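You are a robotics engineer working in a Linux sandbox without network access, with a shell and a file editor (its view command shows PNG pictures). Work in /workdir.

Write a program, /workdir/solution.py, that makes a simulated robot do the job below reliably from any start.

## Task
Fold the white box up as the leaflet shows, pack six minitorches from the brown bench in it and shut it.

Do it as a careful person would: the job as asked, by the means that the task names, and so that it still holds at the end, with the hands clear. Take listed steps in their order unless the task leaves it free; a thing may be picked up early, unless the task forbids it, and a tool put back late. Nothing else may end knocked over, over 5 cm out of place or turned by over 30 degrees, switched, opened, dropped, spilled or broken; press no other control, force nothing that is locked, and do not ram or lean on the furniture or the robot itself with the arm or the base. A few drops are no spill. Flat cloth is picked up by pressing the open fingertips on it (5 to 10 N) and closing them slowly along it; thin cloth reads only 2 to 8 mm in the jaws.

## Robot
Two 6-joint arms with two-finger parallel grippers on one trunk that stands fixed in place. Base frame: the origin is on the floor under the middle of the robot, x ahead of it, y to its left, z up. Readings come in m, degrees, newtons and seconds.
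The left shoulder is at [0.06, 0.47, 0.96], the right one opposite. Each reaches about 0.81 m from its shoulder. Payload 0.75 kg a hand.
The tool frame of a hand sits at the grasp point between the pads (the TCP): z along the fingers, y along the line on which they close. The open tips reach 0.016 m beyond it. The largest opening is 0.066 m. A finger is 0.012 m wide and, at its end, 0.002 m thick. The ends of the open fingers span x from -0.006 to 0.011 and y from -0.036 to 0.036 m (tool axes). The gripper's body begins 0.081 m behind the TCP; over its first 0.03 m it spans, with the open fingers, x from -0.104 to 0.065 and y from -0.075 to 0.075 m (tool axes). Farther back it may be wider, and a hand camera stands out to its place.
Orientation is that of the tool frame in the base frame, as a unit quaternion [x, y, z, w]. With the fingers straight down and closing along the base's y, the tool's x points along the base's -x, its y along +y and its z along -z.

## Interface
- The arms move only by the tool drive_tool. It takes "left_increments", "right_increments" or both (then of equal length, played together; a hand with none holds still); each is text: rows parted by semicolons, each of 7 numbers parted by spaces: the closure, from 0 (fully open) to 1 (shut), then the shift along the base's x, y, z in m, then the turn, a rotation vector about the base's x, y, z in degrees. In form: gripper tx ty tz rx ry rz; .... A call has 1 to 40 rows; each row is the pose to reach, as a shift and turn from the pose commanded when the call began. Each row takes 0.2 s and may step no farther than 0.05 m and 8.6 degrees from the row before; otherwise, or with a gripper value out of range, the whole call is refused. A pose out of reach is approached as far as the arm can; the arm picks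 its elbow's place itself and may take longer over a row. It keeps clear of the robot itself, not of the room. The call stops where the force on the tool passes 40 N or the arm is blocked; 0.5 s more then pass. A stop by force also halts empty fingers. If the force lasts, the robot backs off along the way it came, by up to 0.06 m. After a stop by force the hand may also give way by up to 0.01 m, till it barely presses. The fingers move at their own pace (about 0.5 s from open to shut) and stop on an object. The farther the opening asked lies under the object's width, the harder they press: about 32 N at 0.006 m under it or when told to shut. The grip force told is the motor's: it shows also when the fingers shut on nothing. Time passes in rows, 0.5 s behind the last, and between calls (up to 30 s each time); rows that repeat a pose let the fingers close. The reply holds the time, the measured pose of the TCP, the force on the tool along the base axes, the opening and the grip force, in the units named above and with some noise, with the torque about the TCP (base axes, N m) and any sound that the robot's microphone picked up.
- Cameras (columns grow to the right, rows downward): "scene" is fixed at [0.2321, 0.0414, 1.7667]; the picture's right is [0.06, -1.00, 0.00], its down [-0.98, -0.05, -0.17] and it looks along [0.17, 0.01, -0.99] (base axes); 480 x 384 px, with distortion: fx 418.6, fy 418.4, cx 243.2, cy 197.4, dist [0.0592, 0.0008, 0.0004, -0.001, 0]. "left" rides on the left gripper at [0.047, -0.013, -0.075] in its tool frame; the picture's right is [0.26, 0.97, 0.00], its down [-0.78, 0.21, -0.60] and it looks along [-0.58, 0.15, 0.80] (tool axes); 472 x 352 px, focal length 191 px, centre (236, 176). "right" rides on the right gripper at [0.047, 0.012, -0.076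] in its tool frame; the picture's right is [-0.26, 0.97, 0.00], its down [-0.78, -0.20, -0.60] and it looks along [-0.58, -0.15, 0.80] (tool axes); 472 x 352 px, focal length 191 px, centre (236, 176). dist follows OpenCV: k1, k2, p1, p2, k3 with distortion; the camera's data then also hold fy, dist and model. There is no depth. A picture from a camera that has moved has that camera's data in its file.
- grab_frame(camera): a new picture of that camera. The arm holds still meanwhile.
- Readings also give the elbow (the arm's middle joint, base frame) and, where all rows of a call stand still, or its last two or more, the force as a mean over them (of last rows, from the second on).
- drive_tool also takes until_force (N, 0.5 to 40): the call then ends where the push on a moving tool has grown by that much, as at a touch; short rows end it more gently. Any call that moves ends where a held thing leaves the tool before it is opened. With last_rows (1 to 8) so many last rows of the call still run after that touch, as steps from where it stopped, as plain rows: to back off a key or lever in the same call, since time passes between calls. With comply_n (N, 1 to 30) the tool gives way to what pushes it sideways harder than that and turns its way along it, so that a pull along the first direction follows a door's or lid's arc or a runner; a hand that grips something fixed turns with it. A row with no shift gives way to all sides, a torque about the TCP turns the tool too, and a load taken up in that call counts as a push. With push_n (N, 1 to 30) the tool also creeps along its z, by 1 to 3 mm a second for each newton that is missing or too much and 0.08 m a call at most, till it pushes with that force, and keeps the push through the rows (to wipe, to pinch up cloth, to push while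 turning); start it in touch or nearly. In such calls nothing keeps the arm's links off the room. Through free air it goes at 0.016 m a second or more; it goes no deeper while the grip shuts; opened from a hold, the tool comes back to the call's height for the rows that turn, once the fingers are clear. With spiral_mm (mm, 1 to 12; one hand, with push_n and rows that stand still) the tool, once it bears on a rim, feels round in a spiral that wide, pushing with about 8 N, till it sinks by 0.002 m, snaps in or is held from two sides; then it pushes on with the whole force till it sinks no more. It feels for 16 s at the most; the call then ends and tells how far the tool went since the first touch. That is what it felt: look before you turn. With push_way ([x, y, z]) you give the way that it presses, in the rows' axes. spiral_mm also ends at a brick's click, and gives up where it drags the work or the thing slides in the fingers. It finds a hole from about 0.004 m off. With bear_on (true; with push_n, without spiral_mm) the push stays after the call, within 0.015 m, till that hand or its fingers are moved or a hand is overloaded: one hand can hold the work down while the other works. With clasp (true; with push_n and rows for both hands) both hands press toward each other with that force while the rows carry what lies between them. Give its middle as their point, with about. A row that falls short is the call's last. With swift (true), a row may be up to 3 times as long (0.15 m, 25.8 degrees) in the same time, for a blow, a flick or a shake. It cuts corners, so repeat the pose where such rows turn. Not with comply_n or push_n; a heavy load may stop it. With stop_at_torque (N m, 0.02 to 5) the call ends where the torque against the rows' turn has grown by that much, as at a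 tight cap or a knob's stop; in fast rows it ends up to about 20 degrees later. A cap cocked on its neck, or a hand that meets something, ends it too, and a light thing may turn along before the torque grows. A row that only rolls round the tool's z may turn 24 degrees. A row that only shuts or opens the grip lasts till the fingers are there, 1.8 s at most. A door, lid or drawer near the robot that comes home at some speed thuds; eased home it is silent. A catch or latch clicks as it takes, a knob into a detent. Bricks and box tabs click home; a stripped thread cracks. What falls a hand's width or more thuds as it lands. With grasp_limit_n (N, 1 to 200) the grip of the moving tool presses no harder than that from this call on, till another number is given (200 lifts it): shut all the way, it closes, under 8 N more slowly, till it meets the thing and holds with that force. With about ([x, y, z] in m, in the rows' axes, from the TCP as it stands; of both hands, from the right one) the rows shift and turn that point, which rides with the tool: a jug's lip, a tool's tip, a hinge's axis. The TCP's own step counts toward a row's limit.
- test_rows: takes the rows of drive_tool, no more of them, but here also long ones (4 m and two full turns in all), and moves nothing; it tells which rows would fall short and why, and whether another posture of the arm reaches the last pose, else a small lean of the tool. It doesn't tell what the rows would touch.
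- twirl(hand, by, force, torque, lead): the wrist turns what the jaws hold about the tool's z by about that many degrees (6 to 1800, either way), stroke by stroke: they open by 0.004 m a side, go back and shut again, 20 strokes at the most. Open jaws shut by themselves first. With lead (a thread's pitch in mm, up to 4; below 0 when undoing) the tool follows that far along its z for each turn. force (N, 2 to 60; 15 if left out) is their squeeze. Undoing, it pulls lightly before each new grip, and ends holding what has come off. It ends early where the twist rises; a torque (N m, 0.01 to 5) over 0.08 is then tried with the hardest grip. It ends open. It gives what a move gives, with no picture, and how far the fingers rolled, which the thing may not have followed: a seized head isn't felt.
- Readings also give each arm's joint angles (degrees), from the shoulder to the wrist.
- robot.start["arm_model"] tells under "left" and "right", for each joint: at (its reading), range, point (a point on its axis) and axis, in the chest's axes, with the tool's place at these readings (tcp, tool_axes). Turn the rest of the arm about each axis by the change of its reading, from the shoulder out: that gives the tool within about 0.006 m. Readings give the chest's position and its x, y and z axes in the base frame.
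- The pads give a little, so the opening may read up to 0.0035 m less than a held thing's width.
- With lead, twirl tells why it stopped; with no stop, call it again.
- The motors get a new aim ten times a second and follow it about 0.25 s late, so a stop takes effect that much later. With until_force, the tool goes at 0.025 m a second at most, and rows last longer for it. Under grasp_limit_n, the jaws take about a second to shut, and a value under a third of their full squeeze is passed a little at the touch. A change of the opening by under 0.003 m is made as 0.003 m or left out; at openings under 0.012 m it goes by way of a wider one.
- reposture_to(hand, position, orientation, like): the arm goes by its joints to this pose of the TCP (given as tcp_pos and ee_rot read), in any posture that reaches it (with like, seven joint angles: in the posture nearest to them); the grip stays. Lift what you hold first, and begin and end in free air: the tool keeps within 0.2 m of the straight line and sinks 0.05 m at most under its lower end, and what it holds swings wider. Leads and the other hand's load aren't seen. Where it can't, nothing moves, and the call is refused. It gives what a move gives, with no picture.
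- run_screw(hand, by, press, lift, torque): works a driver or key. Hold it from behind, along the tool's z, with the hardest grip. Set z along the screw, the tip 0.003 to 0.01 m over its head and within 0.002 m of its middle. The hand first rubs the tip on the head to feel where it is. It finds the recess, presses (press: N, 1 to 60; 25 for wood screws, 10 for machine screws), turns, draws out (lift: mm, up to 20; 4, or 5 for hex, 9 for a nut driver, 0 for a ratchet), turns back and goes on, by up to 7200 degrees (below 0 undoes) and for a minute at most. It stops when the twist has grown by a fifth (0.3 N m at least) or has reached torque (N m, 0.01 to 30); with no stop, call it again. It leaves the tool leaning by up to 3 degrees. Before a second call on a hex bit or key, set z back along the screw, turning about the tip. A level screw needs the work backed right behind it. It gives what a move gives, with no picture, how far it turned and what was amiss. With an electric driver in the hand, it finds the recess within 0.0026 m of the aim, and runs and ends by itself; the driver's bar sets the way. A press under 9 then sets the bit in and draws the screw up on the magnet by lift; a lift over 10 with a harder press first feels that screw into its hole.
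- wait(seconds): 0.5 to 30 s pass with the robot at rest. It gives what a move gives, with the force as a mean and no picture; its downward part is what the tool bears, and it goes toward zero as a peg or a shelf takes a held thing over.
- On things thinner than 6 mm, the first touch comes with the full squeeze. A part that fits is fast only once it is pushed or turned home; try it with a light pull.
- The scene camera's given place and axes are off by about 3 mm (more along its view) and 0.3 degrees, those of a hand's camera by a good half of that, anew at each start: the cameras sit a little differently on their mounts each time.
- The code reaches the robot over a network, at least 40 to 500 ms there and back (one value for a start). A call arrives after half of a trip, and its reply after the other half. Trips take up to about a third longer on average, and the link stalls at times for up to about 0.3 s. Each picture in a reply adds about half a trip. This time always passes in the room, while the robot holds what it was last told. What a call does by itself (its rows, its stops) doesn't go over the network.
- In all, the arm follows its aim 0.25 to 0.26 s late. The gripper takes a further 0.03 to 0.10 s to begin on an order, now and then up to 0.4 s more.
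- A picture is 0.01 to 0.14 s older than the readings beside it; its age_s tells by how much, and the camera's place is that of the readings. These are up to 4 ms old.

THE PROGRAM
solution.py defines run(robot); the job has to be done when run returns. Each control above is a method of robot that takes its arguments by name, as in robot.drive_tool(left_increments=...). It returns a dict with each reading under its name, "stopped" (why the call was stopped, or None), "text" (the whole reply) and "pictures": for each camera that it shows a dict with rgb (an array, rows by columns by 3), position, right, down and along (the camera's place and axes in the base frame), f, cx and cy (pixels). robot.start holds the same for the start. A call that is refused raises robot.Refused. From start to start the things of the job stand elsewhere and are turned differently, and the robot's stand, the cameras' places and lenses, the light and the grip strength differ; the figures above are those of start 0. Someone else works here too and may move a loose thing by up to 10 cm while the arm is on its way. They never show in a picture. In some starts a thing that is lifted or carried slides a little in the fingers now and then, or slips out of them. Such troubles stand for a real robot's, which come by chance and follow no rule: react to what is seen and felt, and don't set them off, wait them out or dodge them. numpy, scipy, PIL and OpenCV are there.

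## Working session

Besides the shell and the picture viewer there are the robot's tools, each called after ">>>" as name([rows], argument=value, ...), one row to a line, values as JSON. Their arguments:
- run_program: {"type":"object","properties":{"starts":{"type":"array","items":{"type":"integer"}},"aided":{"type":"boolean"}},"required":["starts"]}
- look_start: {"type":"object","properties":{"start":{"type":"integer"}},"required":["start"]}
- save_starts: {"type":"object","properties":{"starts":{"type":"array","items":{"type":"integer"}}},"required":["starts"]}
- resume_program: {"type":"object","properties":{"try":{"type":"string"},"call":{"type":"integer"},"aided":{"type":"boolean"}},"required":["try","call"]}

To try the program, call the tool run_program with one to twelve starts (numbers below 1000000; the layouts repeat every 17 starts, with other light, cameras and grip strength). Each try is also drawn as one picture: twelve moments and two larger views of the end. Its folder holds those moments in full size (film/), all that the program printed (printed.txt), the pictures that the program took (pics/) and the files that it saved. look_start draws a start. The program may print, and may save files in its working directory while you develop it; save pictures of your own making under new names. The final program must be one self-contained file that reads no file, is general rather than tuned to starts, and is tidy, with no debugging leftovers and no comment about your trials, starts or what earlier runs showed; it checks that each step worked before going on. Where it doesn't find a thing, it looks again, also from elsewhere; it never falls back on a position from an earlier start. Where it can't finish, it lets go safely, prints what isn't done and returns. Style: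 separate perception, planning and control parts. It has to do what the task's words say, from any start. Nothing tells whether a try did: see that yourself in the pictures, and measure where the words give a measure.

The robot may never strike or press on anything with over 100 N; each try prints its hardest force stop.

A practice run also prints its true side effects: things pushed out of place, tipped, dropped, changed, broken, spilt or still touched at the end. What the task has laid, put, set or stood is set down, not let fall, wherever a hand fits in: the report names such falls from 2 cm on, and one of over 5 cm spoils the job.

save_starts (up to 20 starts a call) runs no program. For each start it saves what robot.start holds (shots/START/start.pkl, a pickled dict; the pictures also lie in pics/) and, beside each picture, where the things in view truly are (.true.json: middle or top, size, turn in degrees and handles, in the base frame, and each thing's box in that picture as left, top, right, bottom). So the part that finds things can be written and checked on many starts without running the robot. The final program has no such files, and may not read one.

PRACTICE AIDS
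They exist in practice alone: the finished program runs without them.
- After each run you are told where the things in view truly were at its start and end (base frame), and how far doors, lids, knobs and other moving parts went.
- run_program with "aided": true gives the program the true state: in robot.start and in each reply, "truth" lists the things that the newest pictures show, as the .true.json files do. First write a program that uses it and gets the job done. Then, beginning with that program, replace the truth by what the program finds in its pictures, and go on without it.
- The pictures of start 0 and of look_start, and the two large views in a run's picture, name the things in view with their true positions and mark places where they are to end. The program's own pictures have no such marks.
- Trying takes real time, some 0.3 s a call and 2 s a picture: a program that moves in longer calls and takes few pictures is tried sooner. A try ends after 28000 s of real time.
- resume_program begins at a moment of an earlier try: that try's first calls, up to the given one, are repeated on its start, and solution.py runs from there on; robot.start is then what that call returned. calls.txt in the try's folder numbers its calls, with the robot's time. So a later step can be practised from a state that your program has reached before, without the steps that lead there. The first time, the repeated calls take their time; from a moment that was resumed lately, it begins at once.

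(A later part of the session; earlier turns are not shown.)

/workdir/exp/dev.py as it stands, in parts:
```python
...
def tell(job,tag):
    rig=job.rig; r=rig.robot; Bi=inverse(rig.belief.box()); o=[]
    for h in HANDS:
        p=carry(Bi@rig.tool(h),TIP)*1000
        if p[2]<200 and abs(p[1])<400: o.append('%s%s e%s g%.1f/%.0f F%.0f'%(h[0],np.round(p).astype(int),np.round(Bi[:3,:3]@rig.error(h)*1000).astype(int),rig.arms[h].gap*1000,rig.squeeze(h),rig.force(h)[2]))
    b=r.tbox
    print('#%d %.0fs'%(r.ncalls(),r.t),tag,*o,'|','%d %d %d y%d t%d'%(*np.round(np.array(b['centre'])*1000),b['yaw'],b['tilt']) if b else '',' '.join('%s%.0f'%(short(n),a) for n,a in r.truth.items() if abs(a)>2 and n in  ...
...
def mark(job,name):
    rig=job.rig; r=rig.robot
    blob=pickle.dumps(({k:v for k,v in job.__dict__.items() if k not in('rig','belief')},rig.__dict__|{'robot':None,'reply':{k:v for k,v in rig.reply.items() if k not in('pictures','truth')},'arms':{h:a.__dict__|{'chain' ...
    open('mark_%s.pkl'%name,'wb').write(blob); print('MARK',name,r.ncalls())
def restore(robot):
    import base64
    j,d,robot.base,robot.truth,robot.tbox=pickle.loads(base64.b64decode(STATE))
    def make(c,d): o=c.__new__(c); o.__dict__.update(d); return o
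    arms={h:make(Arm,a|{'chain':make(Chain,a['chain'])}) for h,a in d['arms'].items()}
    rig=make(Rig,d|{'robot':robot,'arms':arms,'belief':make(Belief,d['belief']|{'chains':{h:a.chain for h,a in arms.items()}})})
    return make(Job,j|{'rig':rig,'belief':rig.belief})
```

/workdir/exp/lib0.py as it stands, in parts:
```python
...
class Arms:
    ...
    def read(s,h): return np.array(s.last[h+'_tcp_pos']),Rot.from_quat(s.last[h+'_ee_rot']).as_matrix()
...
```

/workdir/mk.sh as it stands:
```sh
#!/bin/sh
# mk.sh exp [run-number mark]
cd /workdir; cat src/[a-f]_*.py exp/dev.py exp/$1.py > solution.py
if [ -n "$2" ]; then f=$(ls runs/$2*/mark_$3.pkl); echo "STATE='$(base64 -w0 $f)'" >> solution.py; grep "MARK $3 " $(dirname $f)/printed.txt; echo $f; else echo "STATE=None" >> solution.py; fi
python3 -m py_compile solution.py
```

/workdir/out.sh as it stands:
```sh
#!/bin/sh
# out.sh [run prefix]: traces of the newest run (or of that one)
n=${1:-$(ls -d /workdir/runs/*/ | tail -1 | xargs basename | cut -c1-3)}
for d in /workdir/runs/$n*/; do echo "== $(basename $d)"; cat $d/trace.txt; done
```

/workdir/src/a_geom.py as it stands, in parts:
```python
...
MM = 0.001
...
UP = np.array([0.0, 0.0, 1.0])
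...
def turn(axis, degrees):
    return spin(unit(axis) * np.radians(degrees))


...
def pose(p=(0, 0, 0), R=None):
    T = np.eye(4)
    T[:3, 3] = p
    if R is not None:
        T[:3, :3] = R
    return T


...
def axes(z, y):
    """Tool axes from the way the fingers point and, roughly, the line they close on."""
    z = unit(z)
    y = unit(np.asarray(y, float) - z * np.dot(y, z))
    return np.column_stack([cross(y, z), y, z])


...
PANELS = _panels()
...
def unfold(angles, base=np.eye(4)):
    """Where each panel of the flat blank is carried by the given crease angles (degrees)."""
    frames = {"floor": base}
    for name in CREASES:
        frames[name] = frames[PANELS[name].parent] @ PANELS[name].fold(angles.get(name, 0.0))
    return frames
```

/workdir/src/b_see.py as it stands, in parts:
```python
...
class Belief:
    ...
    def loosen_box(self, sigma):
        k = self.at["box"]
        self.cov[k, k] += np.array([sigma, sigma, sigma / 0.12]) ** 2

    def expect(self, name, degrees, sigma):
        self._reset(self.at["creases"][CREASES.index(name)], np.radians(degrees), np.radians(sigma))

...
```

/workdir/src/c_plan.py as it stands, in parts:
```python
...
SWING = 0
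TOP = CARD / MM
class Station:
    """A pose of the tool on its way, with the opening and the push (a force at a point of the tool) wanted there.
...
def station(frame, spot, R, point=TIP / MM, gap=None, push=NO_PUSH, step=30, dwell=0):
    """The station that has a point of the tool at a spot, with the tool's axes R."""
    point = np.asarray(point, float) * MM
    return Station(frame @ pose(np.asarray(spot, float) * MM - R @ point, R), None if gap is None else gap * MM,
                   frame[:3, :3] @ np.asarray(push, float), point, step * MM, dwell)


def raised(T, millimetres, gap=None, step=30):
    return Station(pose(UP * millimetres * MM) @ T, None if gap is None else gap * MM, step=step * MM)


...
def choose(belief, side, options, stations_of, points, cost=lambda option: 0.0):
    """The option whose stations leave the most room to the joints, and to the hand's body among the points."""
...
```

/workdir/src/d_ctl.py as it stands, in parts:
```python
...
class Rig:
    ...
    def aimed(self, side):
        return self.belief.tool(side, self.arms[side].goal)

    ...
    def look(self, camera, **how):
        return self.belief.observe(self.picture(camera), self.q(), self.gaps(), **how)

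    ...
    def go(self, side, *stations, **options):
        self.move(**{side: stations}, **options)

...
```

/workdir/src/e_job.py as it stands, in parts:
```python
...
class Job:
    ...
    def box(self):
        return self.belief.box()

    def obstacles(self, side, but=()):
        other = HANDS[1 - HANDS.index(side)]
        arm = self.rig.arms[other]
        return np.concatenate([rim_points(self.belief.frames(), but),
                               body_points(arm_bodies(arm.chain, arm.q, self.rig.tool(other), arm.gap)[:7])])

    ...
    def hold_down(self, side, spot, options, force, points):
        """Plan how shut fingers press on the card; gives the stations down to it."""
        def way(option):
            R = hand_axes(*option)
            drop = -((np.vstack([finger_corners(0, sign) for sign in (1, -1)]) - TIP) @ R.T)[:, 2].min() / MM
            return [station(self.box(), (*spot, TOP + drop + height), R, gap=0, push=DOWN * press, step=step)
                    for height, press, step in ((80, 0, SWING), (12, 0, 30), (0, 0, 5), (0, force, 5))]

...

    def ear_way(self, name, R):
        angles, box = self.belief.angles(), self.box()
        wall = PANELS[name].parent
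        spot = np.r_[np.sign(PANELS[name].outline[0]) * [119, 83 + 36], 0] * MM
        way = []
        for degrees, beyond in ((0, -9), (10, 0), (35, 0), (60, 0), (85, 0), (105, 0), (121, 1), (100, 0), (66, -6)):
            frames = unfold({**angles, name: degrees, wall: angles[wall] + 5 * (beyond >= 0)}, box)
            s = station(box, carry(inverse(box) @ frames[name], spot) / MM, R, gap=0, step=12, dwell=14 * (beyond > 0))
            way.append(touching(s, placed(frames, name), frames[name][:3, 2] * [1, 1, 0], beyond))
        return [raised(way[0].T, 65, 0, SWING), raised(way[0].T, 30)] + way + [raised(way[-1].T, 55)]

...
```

```bash
cd /workdir && cat src/d_ctl.py exp/dev.py exp/e12.py
```

```text
# ======================================================================================
# Control
# ======================================================================================

STIFFNESS = np.array([75.0, 230.0, 225.0, 60.0, 58.0, 20.0])
LEAST_GAP_CHANGE = 3.2 * MM


def servo_lag(chain, q):
    """By how much each joint's command must lead it: against its weight, and against its friction."""
    lever = chain.levers(q)
    sag = [0, 0.04 + lever[1] @ [0.22, -1.69, -1.18], -0.42, -2.2 * lever[3, 2], 0.05 - 1.8 * lever[4, 2], 0.05]
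    rub = [0.22, 0.16 + 0.48 * abs(lever[1].sum()), 0.2 + 0.38 * abs(lever[2].sum()), 0.12, 0.1, 0.28]
    return np.radians(sag), np.radians(rub)


class Arm:
    """What has been asked of one arm: the joint readings wanted, and the command that should bring them."""

    def __init__(self, side, start):
        self.side = side
        self.chain = Chain(side, start)
        self.q = read_joints(self.chain, start, side)
        self.gap = start[side + "_finger_gap"]
        self.asked_gap = OPEN_GAP
        self.restart()

    def restart(self, command=None):
        """Begin anew from a known command, or from one that is guessed to hold the arm where it is."""
        self.adrift = command is None
        self.command = self.chain.tool(self.q + 0.75 * servo_lag(self.chain, self.q)[0]) if self.adrift else command
        self.goal = self.q.copy()
        self.push, self.strain, self.slide, self.trim = NO_PUSH, np.zeros(6), np.zeros(6), np.zeros(6)

    def lead(self, q, push, point):
        """The pose to command next, so that the joints come to read q while a point of the tool pushes."""
        strain = self.chain.jacobian(q).T @ np.r_[push, cross(self.chain.tool(q)[:3, :3] @ point, push)] / STIFFNESS
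        self.slide = np.clip(self.slide + (q - self.goal + strain - self.strain) / np.radians(0.04), -1, 1)
        self.trim *= np.exp(-np.abs(q - self.goal).sum() / 0.3)
        self.goal, self.push, self.strain = q, push, strain
        sag, rub = servo_lag(self.chain, q)
        return self.chain.tool(q + strain + sag + rub * self.slide + self.trim)

    def correct(self):
        """Lean the command against the error that is left."""
        error = self.goal - self.q
        off = np.abs(error) > np.radians([0.06, 0.06, 0.08, 0.15, 0.15, 0.4])
        back = off & (np.sign(error) != np.sign(self.slide))
        self.trim += np.where(back, 0.6, 0.9) * error * off
        self.slide = np.where(back, 0.7 * np.sign(error), self.slide)

    def spell(self, rows, final):
        """The text of drive_tool for rows of (joint readings, gap, push, its point)."""
        origin, lines = self.command, []
        for q, gap, push, point in rows:
            if abs(gap - self.asked_gap) > LEAST_GAP_CHANGE or gap == final:
                self.asked_gap = gap
            self.command = self.lead(q, push, point)
            row = [1 - np.clip(self.asked_gap / OPEN_GAP, 0, 1), *(self.command[:3, 3] - origin[:3, 3]),
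                   *np.degrees(rotvec(self.command[:3, :3] @ origin[:3, :3].T))]
            lines.append(" ".join("%.6f" % v for v in row))
        return ";".join(lines)


class Rig:
    """The robot with its belief: moves in true poses and takes pictures."""

    def __init__(self, robot):
        self.robot = robot
        self.reply = robot.start
        self.arms = {side: Arm(side, robot.start) for side in HANDS}
        self.belief = Belief({side: arm.chain for side, arm in self.arms.items()})
        self.lost_hold = False

    def _take(self, reply):
        self.reply = reply
        for side, arm in self.arms.items():
            arm.q = read_joints(arm.chain, reply, side)
            arm.gap = reply[side + "_finger_gap"]

    def q(self):
        return {side: arm.q for side, arm in self.arms.items()}

    def gaps(self):
        return {side: arm.gap for side, arm in self.arms.items()}

    def squeeze(self, side):
        return self.reply[side + "_grasp_force"]

    def force(self, side):
        return np.array(self.reply[side + "_wrist_force"])

    def tool(self, side):
        return self.belief.tool(side, self.arms[side].q)

    def aimed(self, side):
        return self.belief.tool(side, self.arms[side].goal)

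    def error(self, side):
        return carry(self.tool(side), TIP) - carry(self.aimed(side), TIP)

    def wait(self, seconds):
        self._take(self.robot.wait(seconds=seconds))

    def picture(self, camera):
        return View(camera, self.robot.grab_frame(camera=camera)["pictures"][camera])

    def look(self, camera, **how):
        return self.belief.observe(self.picture(camera), self.q(), self.gaps(), **how)

    def anchor(self, side, T):
        """Go by the joints to a read pose, which makes the arm's command known."""
        self._take(self.robot.reposture_to(hand=side, position=T[:3, 3].tolist(),
                                           orientation=Rotation.from_matrix(T[:3, :3]).as_quat().tolist()))
        self.arms[side].restart(T)

    def solve(self, side, T):
        q = self.belief.joints(side, T)
        if joint_room(q) < 0:
            raise Trouble("the %s hand cannot reach %s" % (side, np.round(T[:3, 3], 3)))
        return q

    def _swing(self, side, q, end):
        """Joint readings along a straight line in joint space, easing into its end."""
        path = [self.arms[side].chain.tool(q + (end - q) * share) for share in np.linspace(0, 1, 13)]
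        pace = max(max(np.linalg.norm(B[:3, 3] - A[:3, 3]) / 0.036, angle_between(A, B) / 6.8) for A, B in zip(path, path[1:]))
        count = int(np.ceil(12 * pace + 1e-3))
        return [q + (end - q) * share for share in np.r_[np.arange(1, count) / count, 1 - 0.3 / count, 1]]

    def _line(self, side, last, station, gap):
        """Joint readings that lead the station's point of the tool to it in a straight line."""
        A, B = last.T @ pose(station.point), station.T @ pose(station.point)
        count = int(np.ceil(max(np.linalg.norm(B[:3, 3] - A[:3, 3]) / station.step, angle_between(A, B) / 6.5,
                                np.linalg.norm(station.push - last.push) / 7, abs(gap - last.gap) / 0.013, 1e-3)))
        return [self.solve(side, blend(A, B, k / count) @ pose(-station.point)) for k in range(1, count + 1)]

    def track(self, side, stations):
        arm = self.arms[side]
        last, q, rows = Station(self.aimed(side), arm.asked_gap, arm.push), arm.goal, []
        for station in stations:
            gap = last.gap if station.gap is None else station.gap
            path = self._line(side, last, station, gap) if station.step else self._swing(side, q, self.solve(side, station.T))
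            for k, q in enumerate(path + path[-1:] * station.dwell, 1):
                left = max(1 - k / len(path), 0)
                rows.append((q, gap + (last.gap - gap) * left, station.push + (last.push - station.push) * left, station.point))
            last = Station(station.T, gap, station.push)
        return rows

    def play(self, tracks, unbroken=False, **options):
        """Run rows for one hand or for both; a call that ends as a held thing leaves is taken up again, unless unbroken."""
        count = max(len(rows) for rows in tracks.values())
        tracks = {side: rows + rows[-1:] * (count - len(rows)) for side, rows in tracks.items()}
        first, self.lost_hold = 0, False
        while first < count:
            last = min(first + 40, count)
            texts = {side + "_increments": self.arms[side].spell(rows[first:last], rows[-1][1]) for side, rows in tracks.items()}
            self._take(self.robot.drive_tool(**texts, **options))
            stop = self.reply["stopped"] or ""
            if stop or "out of reach" in self.reply["text"]:
                for side in tracks:
                    self.arms[side].restart()
                if "left the tool" not in stop:
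                    raise Trouble("a move was cut short (%s)" % (stop or "out of reach"))
                self.lost_hold = True
                if unbroken:
                    return
                last = first + int(re.search(r"row (\d+)", stop).group(1)) - 1
            first = last

    def move(self, left=None, right=None, **options):
        for side, way in zip(HANDS, (left, right)):
            if way and way[0].step == SWING and self.arms[side].adrift:
                self.anchor(side, self.arms[side].command)
        self.play({side: self.track(side, way) for side, way in zip(HANDS, (left, right)) if way}, **options)

    def go(self, side, *stations, **options):
        self.move(**{side: stations}, **options)

    def settle(self, *sides, within=1.0 * MM, tries=2):
        """In free air, bring the fingertips to where they are aimed."""
        for _ in range(tries):
            off = [side for side in sides if np.linalg.norm(self.error(side)) > within]
            if not off:
                return
            for side in off:
                self.arms[side].correct()
            self.play({side: [(self.arms[side].goal, self.arms[side].asked_gap, NO_PUSH, TIP)] for side in off})

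import pickle, time
np.set_printoptions(precision=1,suppress=True,linewidth=200)
NAMES={'left side':'near side','right side':'far side','left back ear':'near back ear','left front ear':'near front ear','right back ear':'far back ear','right front ear':'far front ear','back wall':'back','front wall':'front','wall top':'ridge','inner wall':'inner','lid':'lid','lid flap':'flap','left lid wing':'near wing','right lid wing':'far wing'}
import builtins
def print(*a,**k):
    with open('trace.txt','a') as f: builtins.print(*a,file=f)
    if a and str(a[0]).startswith(('MARK','TROUBLE','!')): builtins.print(*a)
def short(n): return ''.join(w[0] for w in n.split()).upper() if ' ' in n else n
class Rec:
    def __init__(s,robot):
        s.base=0; s.r=robot; s.start=robot.start; s.log=[('start',{},robot.start)]; s.Refused=robot.Refused; s.truth={}; s.tbox=None; s.fresh=set(); s.t=0; s.eat(robot.start)
    def eat(s,r):
        s.t=r.get('time_s',s.t)
        if 'truth' in r: s.fresh=set()
        for t in r.get('truth',[]):
            if t['name']=='white box': s.tbox=t
            elif t['name'].startswith('white box') and 'now' in t: s.truth[NAMES[t['name'][10:]]]=t['now']; s.fresh.add(NAMES[t['name'][10:]])
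    def __getattr__(s,n):
        f=getattr(s.r,n)
        def g(**k):
            r=f(**k); s.log.append((n,k,r)); s.eat(r)
            odd=[l for l in r.get('text','').split('\n') if l and not l.startswith(('left_','right_','chest','time','left j','right j','stops so far','truth'))]
            if odd and n!='grab_frame': print('   #%d SAYS'%s.ncalls(),[o[:110] for o in odd])
            return r
        return g
    def note(s,*a): s.log.append(('note',{},a))
    def ncalls(s): return s.base+sum(1 for l in s.log if l[0] not in('note','start'))
    def save(s): pickle.dump(s.log,open('log.pkl','wb'))
def tell(job,tag):
    rig=job.rig; r=rig.robot; Bi=inverse(rig.belief.box()); o=[]
    for h in HANDS:
        p=carry(Bi@rig.tool(h),TIP)*1000
        if p[2]<200 and abs(p[1])<400: o.append('%s%s e%s g%.1f/%.0f F%.0f'%(h[0],np.round(p).astype(int),np.round(Bi[:3,:3]@rig.error(h)*1000).astype(int),rig.arms[h].gap*1000,rig.squeeze(h),rig.force(h)[2]))
    b=r.tbox
    print('#%d %.0fs'%(r.ncalls(),r.t),tag,*o,'|','%d %d %d y%d t%d'%(*np.round(np.array(b['centre'])*1000),b['yaw'],b['tilt']) if b else '',' '.join('%s%.0f'%(short(n),a) for n,a in r.truth.items() if abs(a)>2 and n in r.fresh))
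def snap(rig,cam,**k):
    v=rig.picture(cam); rig.robot.note('belief',cam,rig.belief.x.copy(),rig.belief.cov.copy(),rig.q(),rig.gaps(),dict(rig.belief.mounts)); return v
def see(job,cam,**k):
    rig=job.rig
    v=snap(rig,cam); s=rig.belief.observe(v,rig.q(),rig.gaps(),**k); b=rig.belief.x[:3]
    print('  see',cam,'%.2f'%s,b[:2]*1000,'%.1f'%np.degrees(b[2]),' '.join('%s%.0f(%.0f)'%(short(n),a,rig.belief.doubt(n)) for n,a in rig.belief.angles().items() if abs(a)>2)); return s
Job.tell=tell; Job.look=see
def begin(robot):
    job=Job(robot); rig=job.rig; B=rig.belief
    for h in HANDS: B.mounts[h]=find_mount(View(h,robot.start['pictures'][h]))
    B.place_box(0.45,0.15,0)
    for h in HANDS: rig.anchor(h,PARK[h])
    B.search(snap(rig,'scene'),rig.q(),np.arange(-180,180,4)); job.look('scene')
    return job
def run(robot):
    r=Rec(robot)
    try: main(r)
    except Trouble as e: print('TROUBLE',e)
    finally: r.save()
def mark(job,name):
    rig=job.rig; r=rig.robot
    blob=pickle.dumps(({k:v for k,v in job.__dict__.items() if k not in('rig','belief')},rig.__dict__|{'robot':None,'reply':{k:v for k,v in rig.reply.items() if k not in('pictures','truth')},'arms':{h:a.__dict__|{'chain':a.chain.__dict__} for h,a in rig.arms.items()},'belief':{k:v for k,v in rig.belief.__dict__.items() if k!='chains'}},r.ncalls(),r.truth,r.tbox))
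    open('mark_%s.pkl'%name,'wb').write(blob); print('MARK',name,r.ncalls())
def restore(robot):
    import base64
    j,d,robot.base,robot.truth,robot.tbox=pickle.loads(base64.b64decode(STATE))
    def make(c,d): o=c.__new__(c); o.__dict__.update(d); return o
    arms={h:make(Arm,a|{'chain':make(Chain,a['chain'])}) for h,a in d['arms'].items()}
    rig=make(Rig,d|{'robot':robot,'arms':arms,'belief':make(Belief,d['belief']|{'chains':{h:a.chain for h,a in arms.items()}})})
    return make(Job,j|{'rig':rig,'belief':rig.belief})
def main(robot):
    job=restore(robot) if STATE else None
    if job is None:
        job=begin(robot); job.belief.place_box(0.337,0.222,0); job.belief.expect('near side',65,2); job.belief.expect('far side',68,2)
    rig=job.rig
    lever=job.plan_lever('far side'); box=job.box()
    job.look('scene'); box=job.box()
    rig.go('left',lever.at(box,0,40,0,70,4,step=SWING),lever.at(box,0,40,0,3,4),lever.at(box,0,3,0,1,1.5,gap=0,dwell=3))
    job.carry_box(lever,WORK_X,0.22); job.let_go(lever); mark(job,'sides')
    job.fold_ears(); mark(job,'ears')
    job.look('scene')
```

>>> resume_program(try="026_start0", call=72, aided=true)

```text
start 0: the program ran to its end; ended at 232 s after 18 calls; force stops 0; side effects: none; picture: runs/028_start0/film.png
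truly, at the start (base frame, m): white box middle [0.453, 0.084, 0.741], turned 4.0 degrees; minitorch middle [0.413, -0.22, 0.749], turned 10.0 degrees; white box inside top [0.453, 0.086, 0.743], turned 4.0 degrees; minitorch middle [0.619, -0.194, 0.749], turned 16.0 degrees; minitorch middle [0.356, -0.164, 0.749], turned -7.0 degrees; minitorch middle [0.314, -0.24, 0.749], turned 4.0 degrees; minitorch middle [0.605, -0.136, 0.749], turned -3.0 degrees; minitorch middle [0.457, -0.165, 0.749], turned -4.0 degrees; white box left side middle [0.328, 0.075, 0.741], turned to 0.0 degrees (shut 90.0, open 0.0); white box left back ear middle [0.32, 0.184, 0.741], turned to 0.0 degrees (shut 90.0, open 0.0); white box left front ear middle [0.336, -0.038, 0.741], turned to -0.0 degrees (shut 90.0, open 0.0); white box back wall middle [0.445, 0.194, 0.741], turned to -0.0 degrees (shut 90.0, open 0.0); white box front wall middle [0.462, -0.026, 0.741], turned to -0.0 degrees (shut 90.0, open 0.0); white box left lid wing middle [0.321, 0.294, 0.741], turned to 0.0 degrees (shut 90.0, open 0.0); white box wall top middle [0.464, -0.054, 0.741], turned to -0.0 degrees (shut 90.0, open 0.0); white box inner wall middle [0.466, -0.081, 0.741], turned to -0.0 degrees (shut 90.0, open 0.0)
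truly, at the end (base frame, m): white box middle [0.404, 0.214, 0.742], turned -5.0 degrees; minitorch middle [0.413, -0.22, 0.749], turned 10.0 degrees; white box inside top [0.404, 0.216, 0.743], turned -5.0 degrees; minitorch middle [0.619, -0.194, 0.749], turned 16.0 degrees; minitorch middle [0.356, -0.164, 0.749], turned -7.0 degrees; minitorch middle [0.314, -0.24, 0.749], turned 4.0 degrees; minitorch middle [0.605, -0.136, 0.749], turned -3.0 degrees; minitorch middle [0.457, -0.165, 0.749], turned -4.0 degrees; white box left back ear middle [0.319, 0.308, 0.777], turned to 85.4 degrees (shut 90.0, open 0.0); white box inner wall middle [0.388, 0.05, 0.741], turned to 0.1 degrees (shut 90.0, open 0.0); white box wall top middle [0.39, 0.077, 0.742], turned to -0.1 degrees (shut 90.0, open 0.0); white box front wall middle [0.393, 0.104, 0.742], turned to 0.0 degrees (shut 90.0, open 0.0); white box left front ear middle [0.301, 0.126, 0.776], turned to 61.5 degrees (shut 90.0, open 0.0); white box left side middle [0.289, 0.225, 0.761], turned to 55.3 degrees (shut 90.0, open 0.0); white box right front ear middle [0.482, 0.105, 0.772], turned to 51.9 degrees (shut 90.0, open 0.0); white box left lid wing middle [0.309, 0.444, 0.742], turned to 0.0 degrees (shut 90.0, open 0.0)
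truly, parts that move: white box left side turns from 90 (shut) to 0 (open) degrees: 0 at the start, 0 to 115.9 on the way, 55.3 at the end; white box left back ear turns from 90 (shut) to 0 (open) degrees: 0 at the start, 0 to 152.3 on the way, 85.4 at the end; white box left front ear turns from 90 (shut) to 0 (open) degrees: -0 at the start, -0 to 111.1 on the way, 61.5 at the end; white box back wall turns from 90 (shut) to 0 (open) degrees: -0 at the start, -0 to 0.3 on the way, 0 at the end; white box front wall turns from 90 (shut) to 0 (open) degrees: -0 at the start, -0 to 0.4 on the way, 0 at the end; white box left lid wing turns from 90 (shut) to 0 (open) degrees: 0 at the start, 0 to 0 on the way, 0 at the end; white box wall top turns from 90 (shut) to 0 (open) degrees: -0 at the start, -0.3 to -0 on the way, -0.1 at the end; white box inner wall turns from 90 (shut) to 0 (open) degrees: -0 at the start, -0 to 0.3 on the way, 0.1 at the end
MARK sides 76
MARK ears 89
```

```bash
cd /workdir && ./out.sh; cat src/b_see.py
```

```text
== 028_start0
  see scene 0.44 [336.6 222.5] -1.8 NS67(4) FS67(4)
#76 176s let go l[119  -1  83] e[ 1 -1  0] g39.8/0 F-4 | 383 218 742 y0 t0 FS69
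MARK sides 76
#77 183s held l[120  -1  86] e[ 2 -1  3] g39.8/0 F-4 r[ -10 -167    7] e[ 0 -2  2] g0.0/25 F18 | 383 218 742 y0 t0 FS69
  see scene 0.78 [383.7 219.4] -0.2 NS67(1) FS72(1)
#79 192s bent far back ear l[71 82 27] e[3 4 2] g0.0/20 F3 r[  -8 -166    7] e[ 0 -2  1] g0.0/25 F19 | 383 218 741 y0 t0 FS88 FBE119
#80 194s free l[ 86 123  85] e[0 0 2] g0.0/20 F-6 r[  -8 -166    7] e[ 0 -2  1] g0.0/25 F18 | 383 218 742 y0 t0 FBE66
#82 204s bent far front ear l[ 64 -95  33] e[ 2 -7  7] g0.0/20 F-3 r[  -9 -164    7] e[-1  0  2] g0.0/25 F18 | 378 219 742 y2 t0 NS65 FS92 FBE66 FFE94
#83 206s free l[  92 -132   84] e[1 2 1] g0.0/20 F-6 r[  -9 -165    7] e[-1  0  2] g0.0/25 F18 | 378 219 742 y2 t0 NS65 FS69 FBE66 FFE52
#85 217s bent near front ear l[-66 -90  31] e[-1 -5  3] g0.0/20 F-3 r[  -9 -165    7] e[-1  0  2] g0.0/25 F18 | 378 219 742 y2 t0 NS92 NFE111 FS69 FFE52
#86 219s free l[ -93 -137   85] e[ 1 -1  0] g0.0/21 F-6 r[  -9 -165    7] e[-1  0  2] g0.0/25 F17 | 378 219 742 y2 t0 NS66 NFE62 FS69 FFE52
#87 228s bent near back ear l[-73  67  29] e[ 2 -1  1] g0.0/21 F2 r[  -4 -170    7] e[ 4 -6  1] g0.0/26 F22 | 403 212 741 y-5 t0 NS56 NBE152 NFE62 FFE52
#88 230s free l[-85 114  85] e[ 1 -1  0] g0.0/20 F-6 r[  -4 -170    7] e[ 4 -6  1] g0.0/25 F20 | 403 212 741 y-5 t0 NS55 NBE86 NFE62 FFE52
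MARK ears 89
  see scene 0.05 [383.7 219.4] -0.2 NS67(1) NFE67(6) NBE67(6) FS72(1) FFE67(6) FBE67(6)


# ======================================================================================
# Perception
# ======================================================================================

def _mount(sign):
    R = np.array([[0.2564 * sign, -0.7755, -0.5769], [0.9666, 0.2057 * sign, 0.153 * sign], [0.0, -0.5968, 0.8023]])
    return pose([0.047, -0.0128 * sign, -0.0752], Rotation.from_matrix(R).as_matrix())


GOOD_FIT = 0.45
MOUNT = {"left": _mount(1), "right": _mount(-1)}


class View:
    """A picture, with its camera's lens and the place that came with it."""

    def __init__(self, name, data):
        self.name = name
        self.rgb = np.asarray(data["rgb"], np.float32)
        R = np.column_stack([data["right"], data["down"], data["along"]])
        self.told = pose(data["position"], Rotation.from_matrix(R).as_matrix())
        self.focal = np.array([data["f"], data.get("fy", data["f"])])
        self.centre = np.array([data["cx"], data["cy"]])
        self.dist = np.asarray(data.get("dist", np.zeros(5)), float)

    def _distort(self, xy):
        k1, k2, p1, p2, k3 = self.dist
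        x, y = xy[..., 0], xy[..., 1]
        r = x * x + y * y
        s = 1 + r * (k1 + r * (k2 + r * k3))
        return np.stack([x * s + 2 * p1 * x * y + p2 * (r + 2 * x * x),
                         y * s + p1 * (r + 2 * y * y) + 2 * p2 * x * y], -1)

    def pixels(self, camera, points):
        local = carry(inverse(camera), points)
        xy = local[..., :2] / np.maximum(local[..., 2:], 1e-3)
        return (self._distort(np.clip(xy, -3, 3)) if self.dist.any() else xy) * self.focal + self.centre

    def rays(self, camera, pixels):
        seen = (pixels - self.centre) / self.focal
        xy = seen.copy()
        for _ in range(4 if self.dist.any() else 0):
            xy += seen - self._distort(xy)
        return np.concatenate([xy, np.ones_like(xy[..., :1])], -1) @ camera[:3, :3].T

    def holds(self, pixels, margin=3):
        return ((pixels > margin) & (pixels < np.array(self.rgb.shape[1::-1]) - margin)).all(-1)

    def colours(self, pixels):
        at = [pixels[..., 1] - 0.5, pixels[..., 0] - 0.5]
        return np.stack([map_coordinates(self.rgb[..., c], at, order=1, cval=np.nan) for c in range(3)], -1)

    def steps(self, pixels, normals, radius, level, allowed):
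        """Along each normal, the offset of the best fall of a level; NaN where there is none.

        allowed(inner, outer) rates the colours on the two sides of a fall.
        """
        offsets = np.arange(-radius - 2.5, radius + 2.6, 0.5)
        colours = self.colours(pixels[:, None] + normals[:, None] * offsets[:, None])
        values = level(colours)
        fall = (values[:, 3:-7] - values[:, 7:-3]) * allowed(colours[:, :-10], colours[:, 10:])
        fall = np.nan_to_num(fall) * (1 - 0.4 * (offsets[5:-5] / radius) ** 2)
        best = fall.argmax(1)
        rows = np.arange(len(best))
        profile = values[rows[:, None], best[:, None] + np.arange(11)]
        drop = profile[:, :1] - profile[:, -1:]
        share = np.clip((profile - profile[:, -1:]) / np.where(np.abs(drop) < 1, 1, drop), -0.2, 1.2)
        found = offsets[best] + 0.5 * (share.sum(1) - 0.5)
        good = (fall[rows, best] > 14) & (best > 0) & (best < fall.shape[1] - 1)
        return np.where(good, found, np.nan)


def robust_fit(misfit, x, information, centre, scale, sigma, rounds=4):
    """Gauss-Newton steps on misfits with outliers, under a Gaussian prior; gives x and what the data told."""
    for _ in range(rounds):
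        r = misfit(x)
        J = np.column_stack([(misfit(x + 1e-5 * e) - r) / 1e-5 for e in np.eye(len(x))])
        weight = 1 / (1 + (r / scale) ** 2) / sigma ** 2
        told = J.T @ (J * weight[:, None])
        x = x - np.linalg.solve(told + information, J.T @ (weight * r) + information @ (x - centre))
    return x, told


# Edges of an open finger in the tool's frame: the two ends, and a point on the solid side.
FINGER_EDGES = np.array([[[-2.9, 33.55, 15.3], [-25.9, 39.8, -49.65], [4, 37, -20]],
                         [[7.65, 37.9, 14.6], [18.35, 58.4, -36.3], [4, 37, -20]],
                         [[7.9, 41.05, -55.35], [18.4, 41.3, -55.2], [15, 41, -65]],
                         [[12.9, 40.4, -46.5], [18.5, 41.35, -52.45], [25, 40, -45]],
                         [[1.0, 33.35, 16.9], [5.5, 33.45, 17.1], [3, 33, 0]]]) * MM


def find_mount(view):
    """How a hand's camera truly sits on the tool, from the edges of the open fingers in its picture."""
    shares = np.linspace(0.05, 0.95, 14)[:, None]
    edges = np.concatenate([FINGER_EDGES, FINGER_EDGES * [1, -1, 1]])
    points = np.concatenate([a + shares * (b - a) for a, b, _ in edges])
    information = np.diag(1 / np.array([1.5 * MM] * 3 + [0.0025] * 3) ** 2)
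    x = np.zeros(6)
    for radius in (14, 8, 4, 3):
        camera = MOUNT[view.name] @ nudge(x)
        a, b, solid = np.moveaxis(view.pixels(camera, edges), 1, 0)
        normals = (b - a)[:, ::-1] * [1, -1] / np.linalg.norm(b - a, axis=1)[:, None]
        normals = np.repeat(normals * np.sign((normals * (solid - a)).sum(1))[:, None], len(shares), 0)
        pixels = view.pixels(camera, points)
        found = view.steps(pixels, normals, radius, lambda c: c.max(-1),
                           lambda inner, outer: (outer.max(-1) < 70) & (inner.max(-1) > outer.max(-1) + 30))
        good = np.isfinite(found)
        seen = pixels[good] + normals[good] * found[good, None]
        x, _ = robust_fit(
            lambda x: ((view.pixels(MOUNT[view.name] @ nudge(x), points[good]) - seen) * normals[good]).sum(1),
            x, information, np.zeros(6), radius / 6, 1.0)
    return MOUNT[view.name] @ nudge(x)


def first_hits(bodies, origin, rays):
    """For each ray, the index of the first of the placed solids that it meets (-1: none), and how far off."""
    depths = []
    for solid, frame in bodies:
        depths.append(solid.hit(carry(inverse(frame), origin), rays @ frame[:3, :3]))
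    depths = np.array(depths)
    nearest = depths.min(0)
    return np.where(np.isfinite(nearest), depths.argmin(0), -1), nearest


def box_outline(view, camera, frames, screens):
    """Points on the box's rims that show against the background.

    Gives their panels' indices, their places on the flat blank, their pixels and the outward normals there.
    """
    names = list(PANELS)
    owner = np.concatenate([np.full(len(PANELS[n].rim), k) for k, n in enumerate(names)])
    flat = np.concatenate([PANELS[n].rim for n in names])
    points = np.concatenate([carry(frames[n], PANELS[n].rim) for n in names])
    along = np.concatenate([PANELS[n].rim_along @ frames[n][:3, :3].T for n in names])
    pixels = view.pixels(camera, points)
    depth = carry(inverse(camera), points)[:, 2]
    tangents = view.pixels(camera, points + along * MM) - pixels
    length = np.linalg.norm(tangents, axis=1)
    keep = view.holds(pixels) & (depth > 0.02) & (length > 0.25 * view.focal[0] * MM / np.maximum(depth, 0.02))
    owner, flat, pixels, depth = owner[keep], flat[keep], pixels[keep], depth[keep]
    normals = tangents[keep, ::-1] * [1, -1] / length[keep, None]
    bodies = [(PANELS[n].solid, frames[n]) for n in names] + screens

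    def meets(offset):
        return first_hits(bodies, camera[:3, 3], view.rays(camera, pixels + normals * offset))[0]

    normals = normals * np.where(meets(0.05) == owner, -1, 1)[:, None]
    keep = (meets(-0.05) == owner) & (meets(0.05) < 0) & (meets(1.5) < 0) & (meets(3) < 0)
    inner = meets(-2.5)
    keep &= (inner >= 0) & (inner < len(names))
    return owner[keep], flat[keep], pixels[keep], normals[keep]


def card_on_bench(inner, outer):
    """Whether the first colours are those of card and the second those of the brown bench."""
    def warmth(c):
        return (c[..., 0] + 5) / (c[..., 2] + 5)

    return ((warmth(outer) > 1.16 * warmth(inner)) & (inner[..., 2] > 1.4 * outer[..., 2]) & (inner.min(-1) > 75)
            & (outer[..., 1] < 1.15 * outer[..., 0]) & (outer[..., 0] > 45))


def surfaces(view):
    """For each pixel: 1 where it is pale like card, -1 where it is brown like the bench, else 0."""
    rgb = cv2.GaussianBlur(view.rgb, (0, 0), 0.7) + 5
    warm, green, low = rgb[..., 0] / rgb[..., 2], rgb[..., 1] / np.sqrt(rgb[..., 0] * rgb[..., 2]), rgb.min(-1)
    white = np.percentile(low, 99.5)
    bright = (low > 0.7 * white) & (rgb.max(-1) < 252)
    if not bright.any():
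        return np.zeros_like(low)
    warm, green = np.log(warm / np.median(warm[bright])), np.abs(np.log(green / np.median(green[bright])))
    card = (np.abs(warm) < 0.15) & (green < 0.08) & (low > 0.42 * white)
    bench = (warm > 0.22) & (warm < 0.95) & (green < 0.13) & (rgb[..., 0] > 0.16 * white)
    return card.astype(np.float32) - bench


def find_box(view, camera, angles, near, yaws):
    """The place and turn (x, y, radians) at which the box's silhouette best parts card from bench."""
    cell, half = 4 * MM, 100
    xs, ys = near[0] + cell * np.arange(-half - 70, half + 71), near[1] + cell * np.arange(-half - 90, half + 91)
    grid = np.stack([*np.meshgrid(xs, ys, indexing="ij"), np.full((len(xs), len(ys)), BENCH)], -1)
    pixels = view.pixels(camera, grid).astype(np.float32) - 0.5
    top = cv2.remap(surfaces(view), pixels[..., 0], pixels[..., 1], cv2.INTER_LINEAR)
    eye, found = camera[:3, 3], []
    for yaw in yaws:
        shape = np.zeros((2 * half + 1, 2 * half + 1), np.uint8)
        for name, frame in unfold(angles, pose([*near, BENCH], _about_z(yaw))).items():
            rays = carry(frame, PANELS[name].solid.corners) - eye
            spots = (eye + rays * (BENCH - eye[2]) / rays[:, 2:])[:, :2]
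            cv2.fillConvexPoly(shape, cv2.convexHull(np.int32(16 * ((spots - near) / cell + half))[:, ::-1].copy()), 1, shift=4)
        band = np.ones((7, 7), np.uint8)
        inside, ring = shape - cv2.erode(shape, band), cv2.dilate(shape, band) - shape
        template = (0.15 * shape + inside - 1.3 * ring).astype(np.float32)
        scores = cv2.matchTemplate(top, template, cv2.TM_CCORR) / np.abs(template).sum()
        i, j = np.unravel_index(scores.argmax(), scores.shape)
        found.append((scores[i, j], xs[i + half], ys[j + half], yaw))
    return max(found)[1:]


class Belief:
    """One Gaussian estimate of the box's pose and creases, the arms' errors and the scene camera's error."""

    def __init__(self, chains):
        self.chains = chains
        self.mounts = dict(MOUNT)
        spread = {"box": [0.02, 0.02, 0.1], "creases": [1e-4] * len(CREASES),
                  "scene": [3 * MM, 3 * MM, 6 * MM, 0.005, 0.005, 0.005]}
        for side in HANDS:
            spread[side + " stand"] = [4 * MM, 4 * MM, 0.5 * MM]
            spread[side + " joints"] = np.radians([0.7, 0.7, 0.7, 1.5, 2, 3.5])
            spread[side + " flex"] = np.radians([0.4, 0.6, 0.8, 0.8])
            spread[side + " hand"] = [0.5 * MM] * 3 + [0.002] * 3
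            spread[side + " local"] = [0.6 * MM] * 3 + [0.002] * 3
        ends = np.cumsum([len(v) for v in spread.values()])
        self.at = {name: np.arange(end - len(v), end) for (name, v), end in zip(spread.items(), ends)}
        self.x = np.zeros(ends[-1])
        self.cov = np.diag(np.concatenate(list(spread.values())) ** 2)
        self.seen_from = {side: None for side in HANDS}

    # ---- what is believed

    def box(self, x=None):
        px, py, yaw = self.x[self.at["box"]] if x is None else x
        return pose([px, py, BENCH], _about_z(yaw))

    def angles(self):
        return dict(zip(CREASES, np.degrees(self.x[self.at["creases"]])))

    def angle(self, name):
        return self.angles()[name]

    def doubt(self, name):
        k = self.at["creases"][CREASES.index(name)]
        return np.degrees(np.sqrt(self.cov[k, k]))

    def frames(self):
        return unfold(self.angles(), self.box())

    def _hand_errors(self, side, q):
        """How the state bears on the error of a tool's pose, in the tool's own axes."""
        chain = self.chains[side]
        R = chain.tool(q)[:3, :3]
        J = np.kron(np.eye(2), R.T) @ chain.jacobian(q)
        H = np.zeros((6, len(self.x)))
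        H[:3, self.at[side + " stand"]] = R.T
        H[:, self.at[side + " joints"]] = J
        H[:, self.at[side + " flex"]] = (J * chain.levers(q).sum(1))[:, 1:5]
        H[:, self.at[side + " hand"]] = np.eye(6)
        H[:, self.at[side + " local"]] = np.eye(6)
        return H

    def tool(self, side, q):
        """Where the tool truly is when the joints read q."""
        return self.chains[side].tool(q) @ nudge(self._hand_errors(side, q) @ self.x)

    def joints(self, side, T):
        """What the joints must read for the tool to be truly at T; None if it is too far."""
        chain = self.chains[side]
        q = chain.joints(T)
        for _ in range(2):
            if q is not None:
                q = chain.joints(T @ inverse(nudge(self._hand_errors(side, q) @ self.x)))
        return q

    # ---- what changes it

    def _reset(self, k, value, sigma):
        self.cov[k, :] = self.cov[:, k] = 0
        self.x[k], self.cov[k, k] = value, sigma ** 2

    def place_box(self, x, y, yaw, sigma=0.01):
        for k, value, s in zip(self.at["box"], (x, y, yaw), (sigma, sigma, sigma / 0.15)):
            self._reset(k, value, s)

    def shift_box(self, shift):
        self.x[self.at["box"][:2]] += shift[:2]

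    def loosen_box(self, sigma):
        k = self.at["box"]
        self.cov[k, k] += np.array([sigma, sigma, sigma / 0.12]) ** 2

    def expect(self, name, degrees, sigma):
        self._reset(self.at["creases"][CREASES.index(name)], np.radians(degrees), np.radians(sigma))

    def _camera(self, view, q):
        """The camera's pose as a function of six error terms, and how the state bears on those."""
        if view.name == "scene":
            H = np.zeros((6, len(self.x)))
            H[:, self.at["scene"]] = np.eye(6)
            return (lambda e: view.told @ nudge(e)), H
        read = self.chains[view.name].tool(q[view.name])
        return (lambda e: read @ nudge(e) @ self.mounts[view.name]), self._hand_errors(view.name, q[view.name])

    def camera(self, view, q):
        place, H = self._camera(view, q)
        return place(H @ self.x)

    def _forget_local(self, side, q):
        if self.seen_from[side] is not None:
            keep = np.exp(-np.abs(q - self.seen_from[side]).sum() / 1.5)
            k = self.at[side + " local"]
            self.x[k] *= keep
            self.cov[k, :] *= keep
            self.cov[:, k] *= keep
            self.cov[k, k] += (1 - keep ** 2) * np.array([0.6 * MM] * 3 + [0.002] * 3) ** 2
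        self.seen_from[side] = q

    def screens(self, q, gaps):
        """The solids of both hands and forearms, where they are believed to be."""
        return [body for side in HANDS for body in arm_bodies(self.chains[side], q[side], self.tool(side, q[side]), gaps[side])]

    def observe(self, view, q, gaps, guesses=({},)):
        """Fit the box's outline in a picture, from the best of some guesses at its creases, and learn from a good fit.

        Gives the share of the outline that was found.
        """
        if view.name != "scene":
            self._forget_local(view.name, q[view.name])
        place, H = self._camera(view, q)
        loose = [name for name in CREASES if self.doubt(name) > 0.02]
        H = np.vstack([H, np.eye(len(self.x))[np.r_[self.at["box"], self.at["creases"][[CREASES.index(n) for n in loose]]]]])
        centre, spread = H @ self.x, H @ self.cov @ H.T
        information = np.linalg.inv(spread)
        screens = [b for b in self.screens(q, gaps) if b[0].distance(carry(inverse(b[1]), place(centre[:6])[:3, 3])) > 0]
        angles = self.angles()

        def frames_at(z):
            return unfold({**angles, **dict(zip(loose, np.degrees(z[9:])))}, self.box(z[6:9]))

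        def fit(z):
            for radius in (8, 5, 3, 3) if view.name == "scene" else (22, 13, 7, 4, 3):
                owner, flat, pixels, normals = box_outline(view, place(z[:6]), frames_at(z), screens)
                found = view.steps(pixels, normals, radius, lambda c: c[..., 2], card_on_bench)
                good = np.isfinite(found)
                if good.sum() < 12:
                    return 0.0, z, None
                owner, flat, normals, seen = owner[good], flat[good], normals[good], (pixels + normals * found[:, None])[good]

                def misfit(z):
                    T = np.array(list(frames_at(z).values()))[owner]
                    points = np.einsum("nij,nj->ni", T[:, :3, :3], flat) + T[:, :3, 3]
                    return ((view.pixels(place(z[:6]), points) - seen) * normals).sum(1)

                z, told = robust_fit(misfit, z, information, centre, radius / 6, 1.0, rounds=3)
            return (np.abs(misfit(z)) < 0.8).sum() / len(good), z, told

        starts = [np.r_[centre[:9], np.radians([{**angles, **guess}[name] for name in loose])] for guess in guesses]
        share, z, told = max(map(fit, starts), key=lambda result: result[0])
        if share > GOOD_FIT:
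            gain = self.cov @ H.T @ information
            self.x = self.x + gain @ (z - centre)
            self.cov = self.cov - gain @ (spread - np.linalg.inv(told + information)) @ gain.T
            self.cov = (self.cov + self.cov.T) / 2
        return share

    def search(self, view, q, yaws):
        """Take the box to be wherever the scene camera shows it best."""
        x, y, yaw = self.x[self.at["box"]]
        self.place_box(*find_box(view, self.camera(view, q), self.angles(), np.array([x, y]), yaw + np.radians(yaws)))
```

View /workdir/runs/028_start0/film.png

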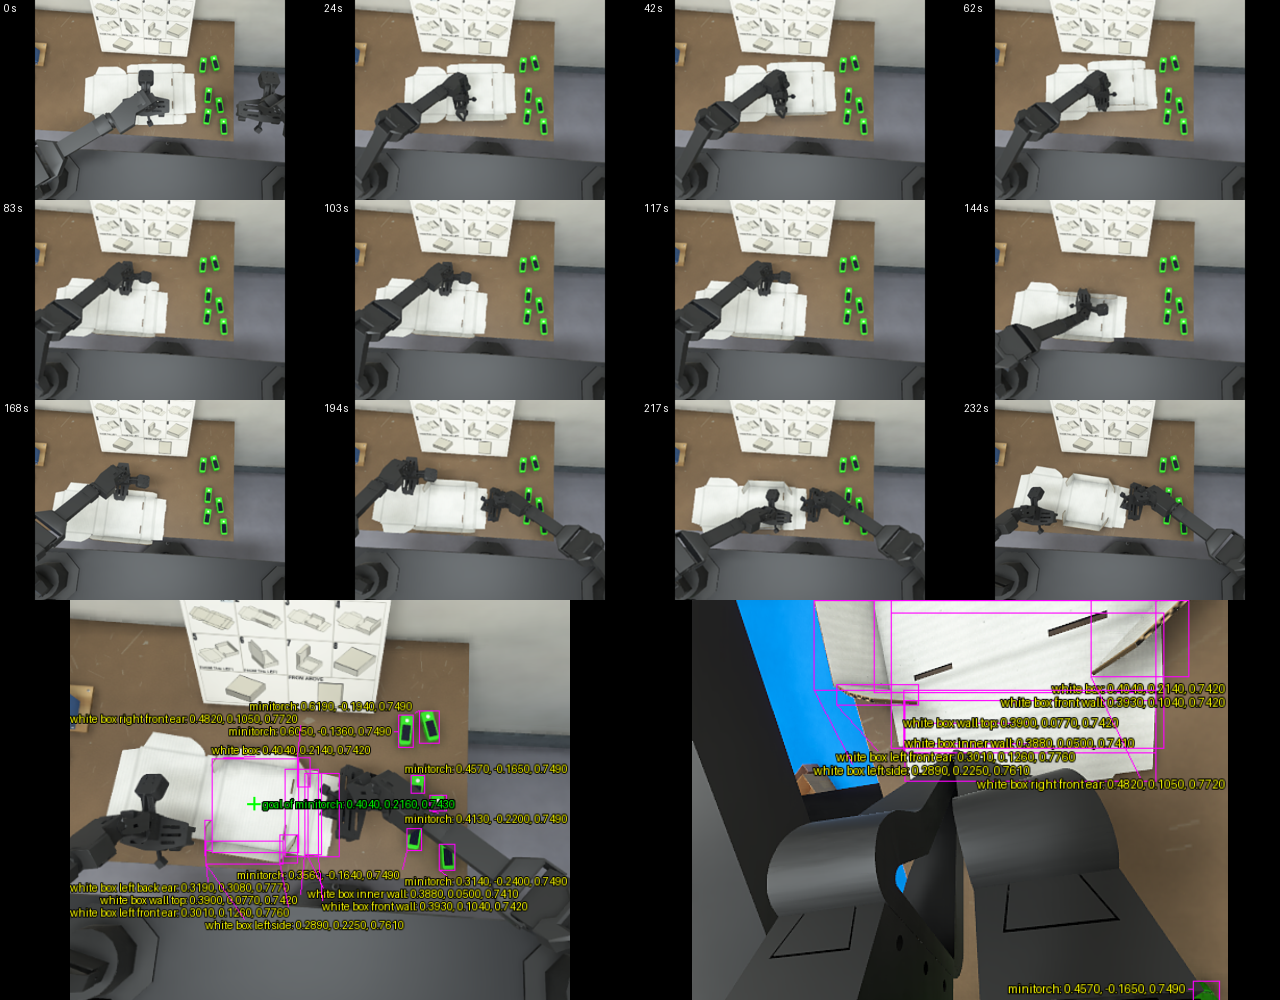

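```bash
cd /workdir && cat exp/calls.py; ls runs/028_start0 runs/028_start0/film runs/028_start0/pics; cat runs/028_start0/calls.txt | tail -20; ls pics v | head -50
```

```text
import pickle,sys,glob,numpy as np
d=glob.glob('/workdir/runs/%s*'%sys.argv[1])[0]
exec(open(d+'/solution.py').read())
LL=pickle.load(open(d+'/log.pkl','rb')); side=sys.argv[4] if len(sys.argv)>4 else 'left'
st=pickle.load(open('/workdir/shots/%d/start.pkl'%(int(d.split('start')[1])%17),'rb'))
B=Belief({h:Chain(h,st) for h in HANDS}); k=-1
for n,a,r in LL:
    if n=='note':
        if r[0]=='belief': B.x=r[2]
        continue
    k+=1
    if int(sys.argv[2])<=k<=int(sys.argv[3]) and side+'_tcp_pos' in r:
        q=read_joints(B.chains[side],r,side); T=inverse(B.box())@B.tool(side,q); g=r[side+'_finger_gap']
        tips=[carry(T,finger_corners(g,s)[:4])*1000 for s in(1,-1)]
        print(k,n[:5],*['[%.1f %.1f z%.1f]'%(*t.mean(0)[:2],t[:,2].min()) for t in tips],'g%.1f/%.0f'%(g*1000,r[side+'_grasp_force']),np.array(r[side+'_wrist_force']),' '.join('%s%.0f'%(short(NAMES[t['name'][10:]]),t['now']) for t in r.get('truth',[]) if 'now' in t and abs(t['now'])>.5))
runs/028_start0:
calls.txt
film
film.png
log.pkl
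mark_ears.pkl
mark_sides.pkl
pics
printed.txt
solution.py
trace.txt

runs/028_start0/film:
00_0s.png
01_24s.png
02_42s.png
03_62s.png
04_83s.png
05_103s.png
06_117s.png
07_144s.png
08_168s.png
09_194s.png
10_217s.png
11_232s.png

runs/028_start0/pics:
095_scene.json
095_scene.png
101_scene.json
101_scene.png
117_scene.json
117_scene.png
71 164.5 s drive_tool
72 167.6 s drive_tool
73 167.8 s grab_frame
74 171.8 s drive_tool
75 174.0 s drive_tool
76 176.1 s drive_tool
77 183.2 s drive_tool
78 183.4 s grab_frame
79 191.7 s drive_tool
80 193.9 s drive_tool
81 202.7 s drive_tool
82 203.6 s drive_tool
83 205.9 s drive_tool
84 214.7 s drive_tool
85 216.8 s drive_tool
86 219.0 s drive_tool
87 227.8 s drive_tool
88 229.9 s drive_tool
89 231.6 s drive_tool
90 231.8 s grab_frame
pics:

v:
a.png
b.png
c.png
```

```bash
cd /workdir && python3 - <<'E'
import re
p='src/c_plan.py'; s=open(p).read()
s+='''

def pinching(frame, spot, way, flip, tilt=0.0, **how):
    """The station that has a panel between the pads: the tips at a spot of the flat blank, pointing along a way."""
    return station(frame, (*spot, TOP / 2), turn(UP, tilt) @ axes([*way, 0], [0, 0, flip]), **how)


def shifted(s, millimetres, gap=None, step=30):
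    return Station(pose(np.asarray(millimetres, float) * MM) @ s.T, None if gap is None else gap * MM, step=step * MM)
'''
open(p,'w').write(s)
p='src/e_job.py'; s=open(p).read()
s=s[:s.index('    def ear_way')]+'''    def ear_way(self, name, flip):
        """Stations that take an ear by its top, turn it in past square and leave it."""
        box, (sx, sy) = self.box(), np.sign(PANELS[name].outline[0])

        def at(degrees, **how):
            frame = unfold({PANELS[name].parent: 90, name: degrees}, box)[name]
            return pinching(frame, (sx * 126, sy * 114), (-sx, 0), flip, **how)

        out, up = sx * box[:3, 0], UP
        return ([shifted(at(0), 12 * out + 60 * up, 56, SWING), shifted(at(0), 12 * out), at(0, gap=14), at(0, gap=0, dwell=2)],
                [at(degrees) for degrees in range(20, 140, 20)] + [at(140, dwell=12)],
                [at(120), at(100), at(82), shifted(at(80), 2 * out, 26), shifted(at(80), 6 * out + 60 * up)])

    def fold_ears(self):
        rig = self.rig
        points = self.obstacles("right")
        rig.go("right", *self.hold_down("right", (-10, -165), [(0, -10, t, f) for t in (30,) for f in (1, -1)], 12, points))
        self.tell("held")
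        self.belief.loosen_box(2 * MM)
        self.look("scene")
        for name in ("far back ear", "far front ear", "near front ear", "near back ear"):
            flip = choose(self.belief, "left", (1, -1), lambda flip: sum(self.ear_way(name, flip)[:2], []), self.obstacles("left"))
            take, bend, leave = self.ear_way(name, flip)
            rig.go("left", *take, grasp_limit_n=20)
            self.tell("took " + name)
            rig.go("left", *bend)
            self.tell("bent")
            rig.go("left", *leave)
            self.tell("free")
            self.belief.expect(name, 80, 6)
        rig.go("right", raised(rig.aimed("right"), 0), raised(rig.aimed("right"), 90))
'''
open(p,'w').write(s)
E
cat > exp/e13.py <<'E'
def main(robot):
    job=restore(robot); rig=job.rig
    job.fold_ears(); mark(job,'ears')
    job.look('scene')
E
./mk.sh e13 028_start0 sides
```

```text
MARK sides 76
runs/028_start0/mark_sides.pkl
```

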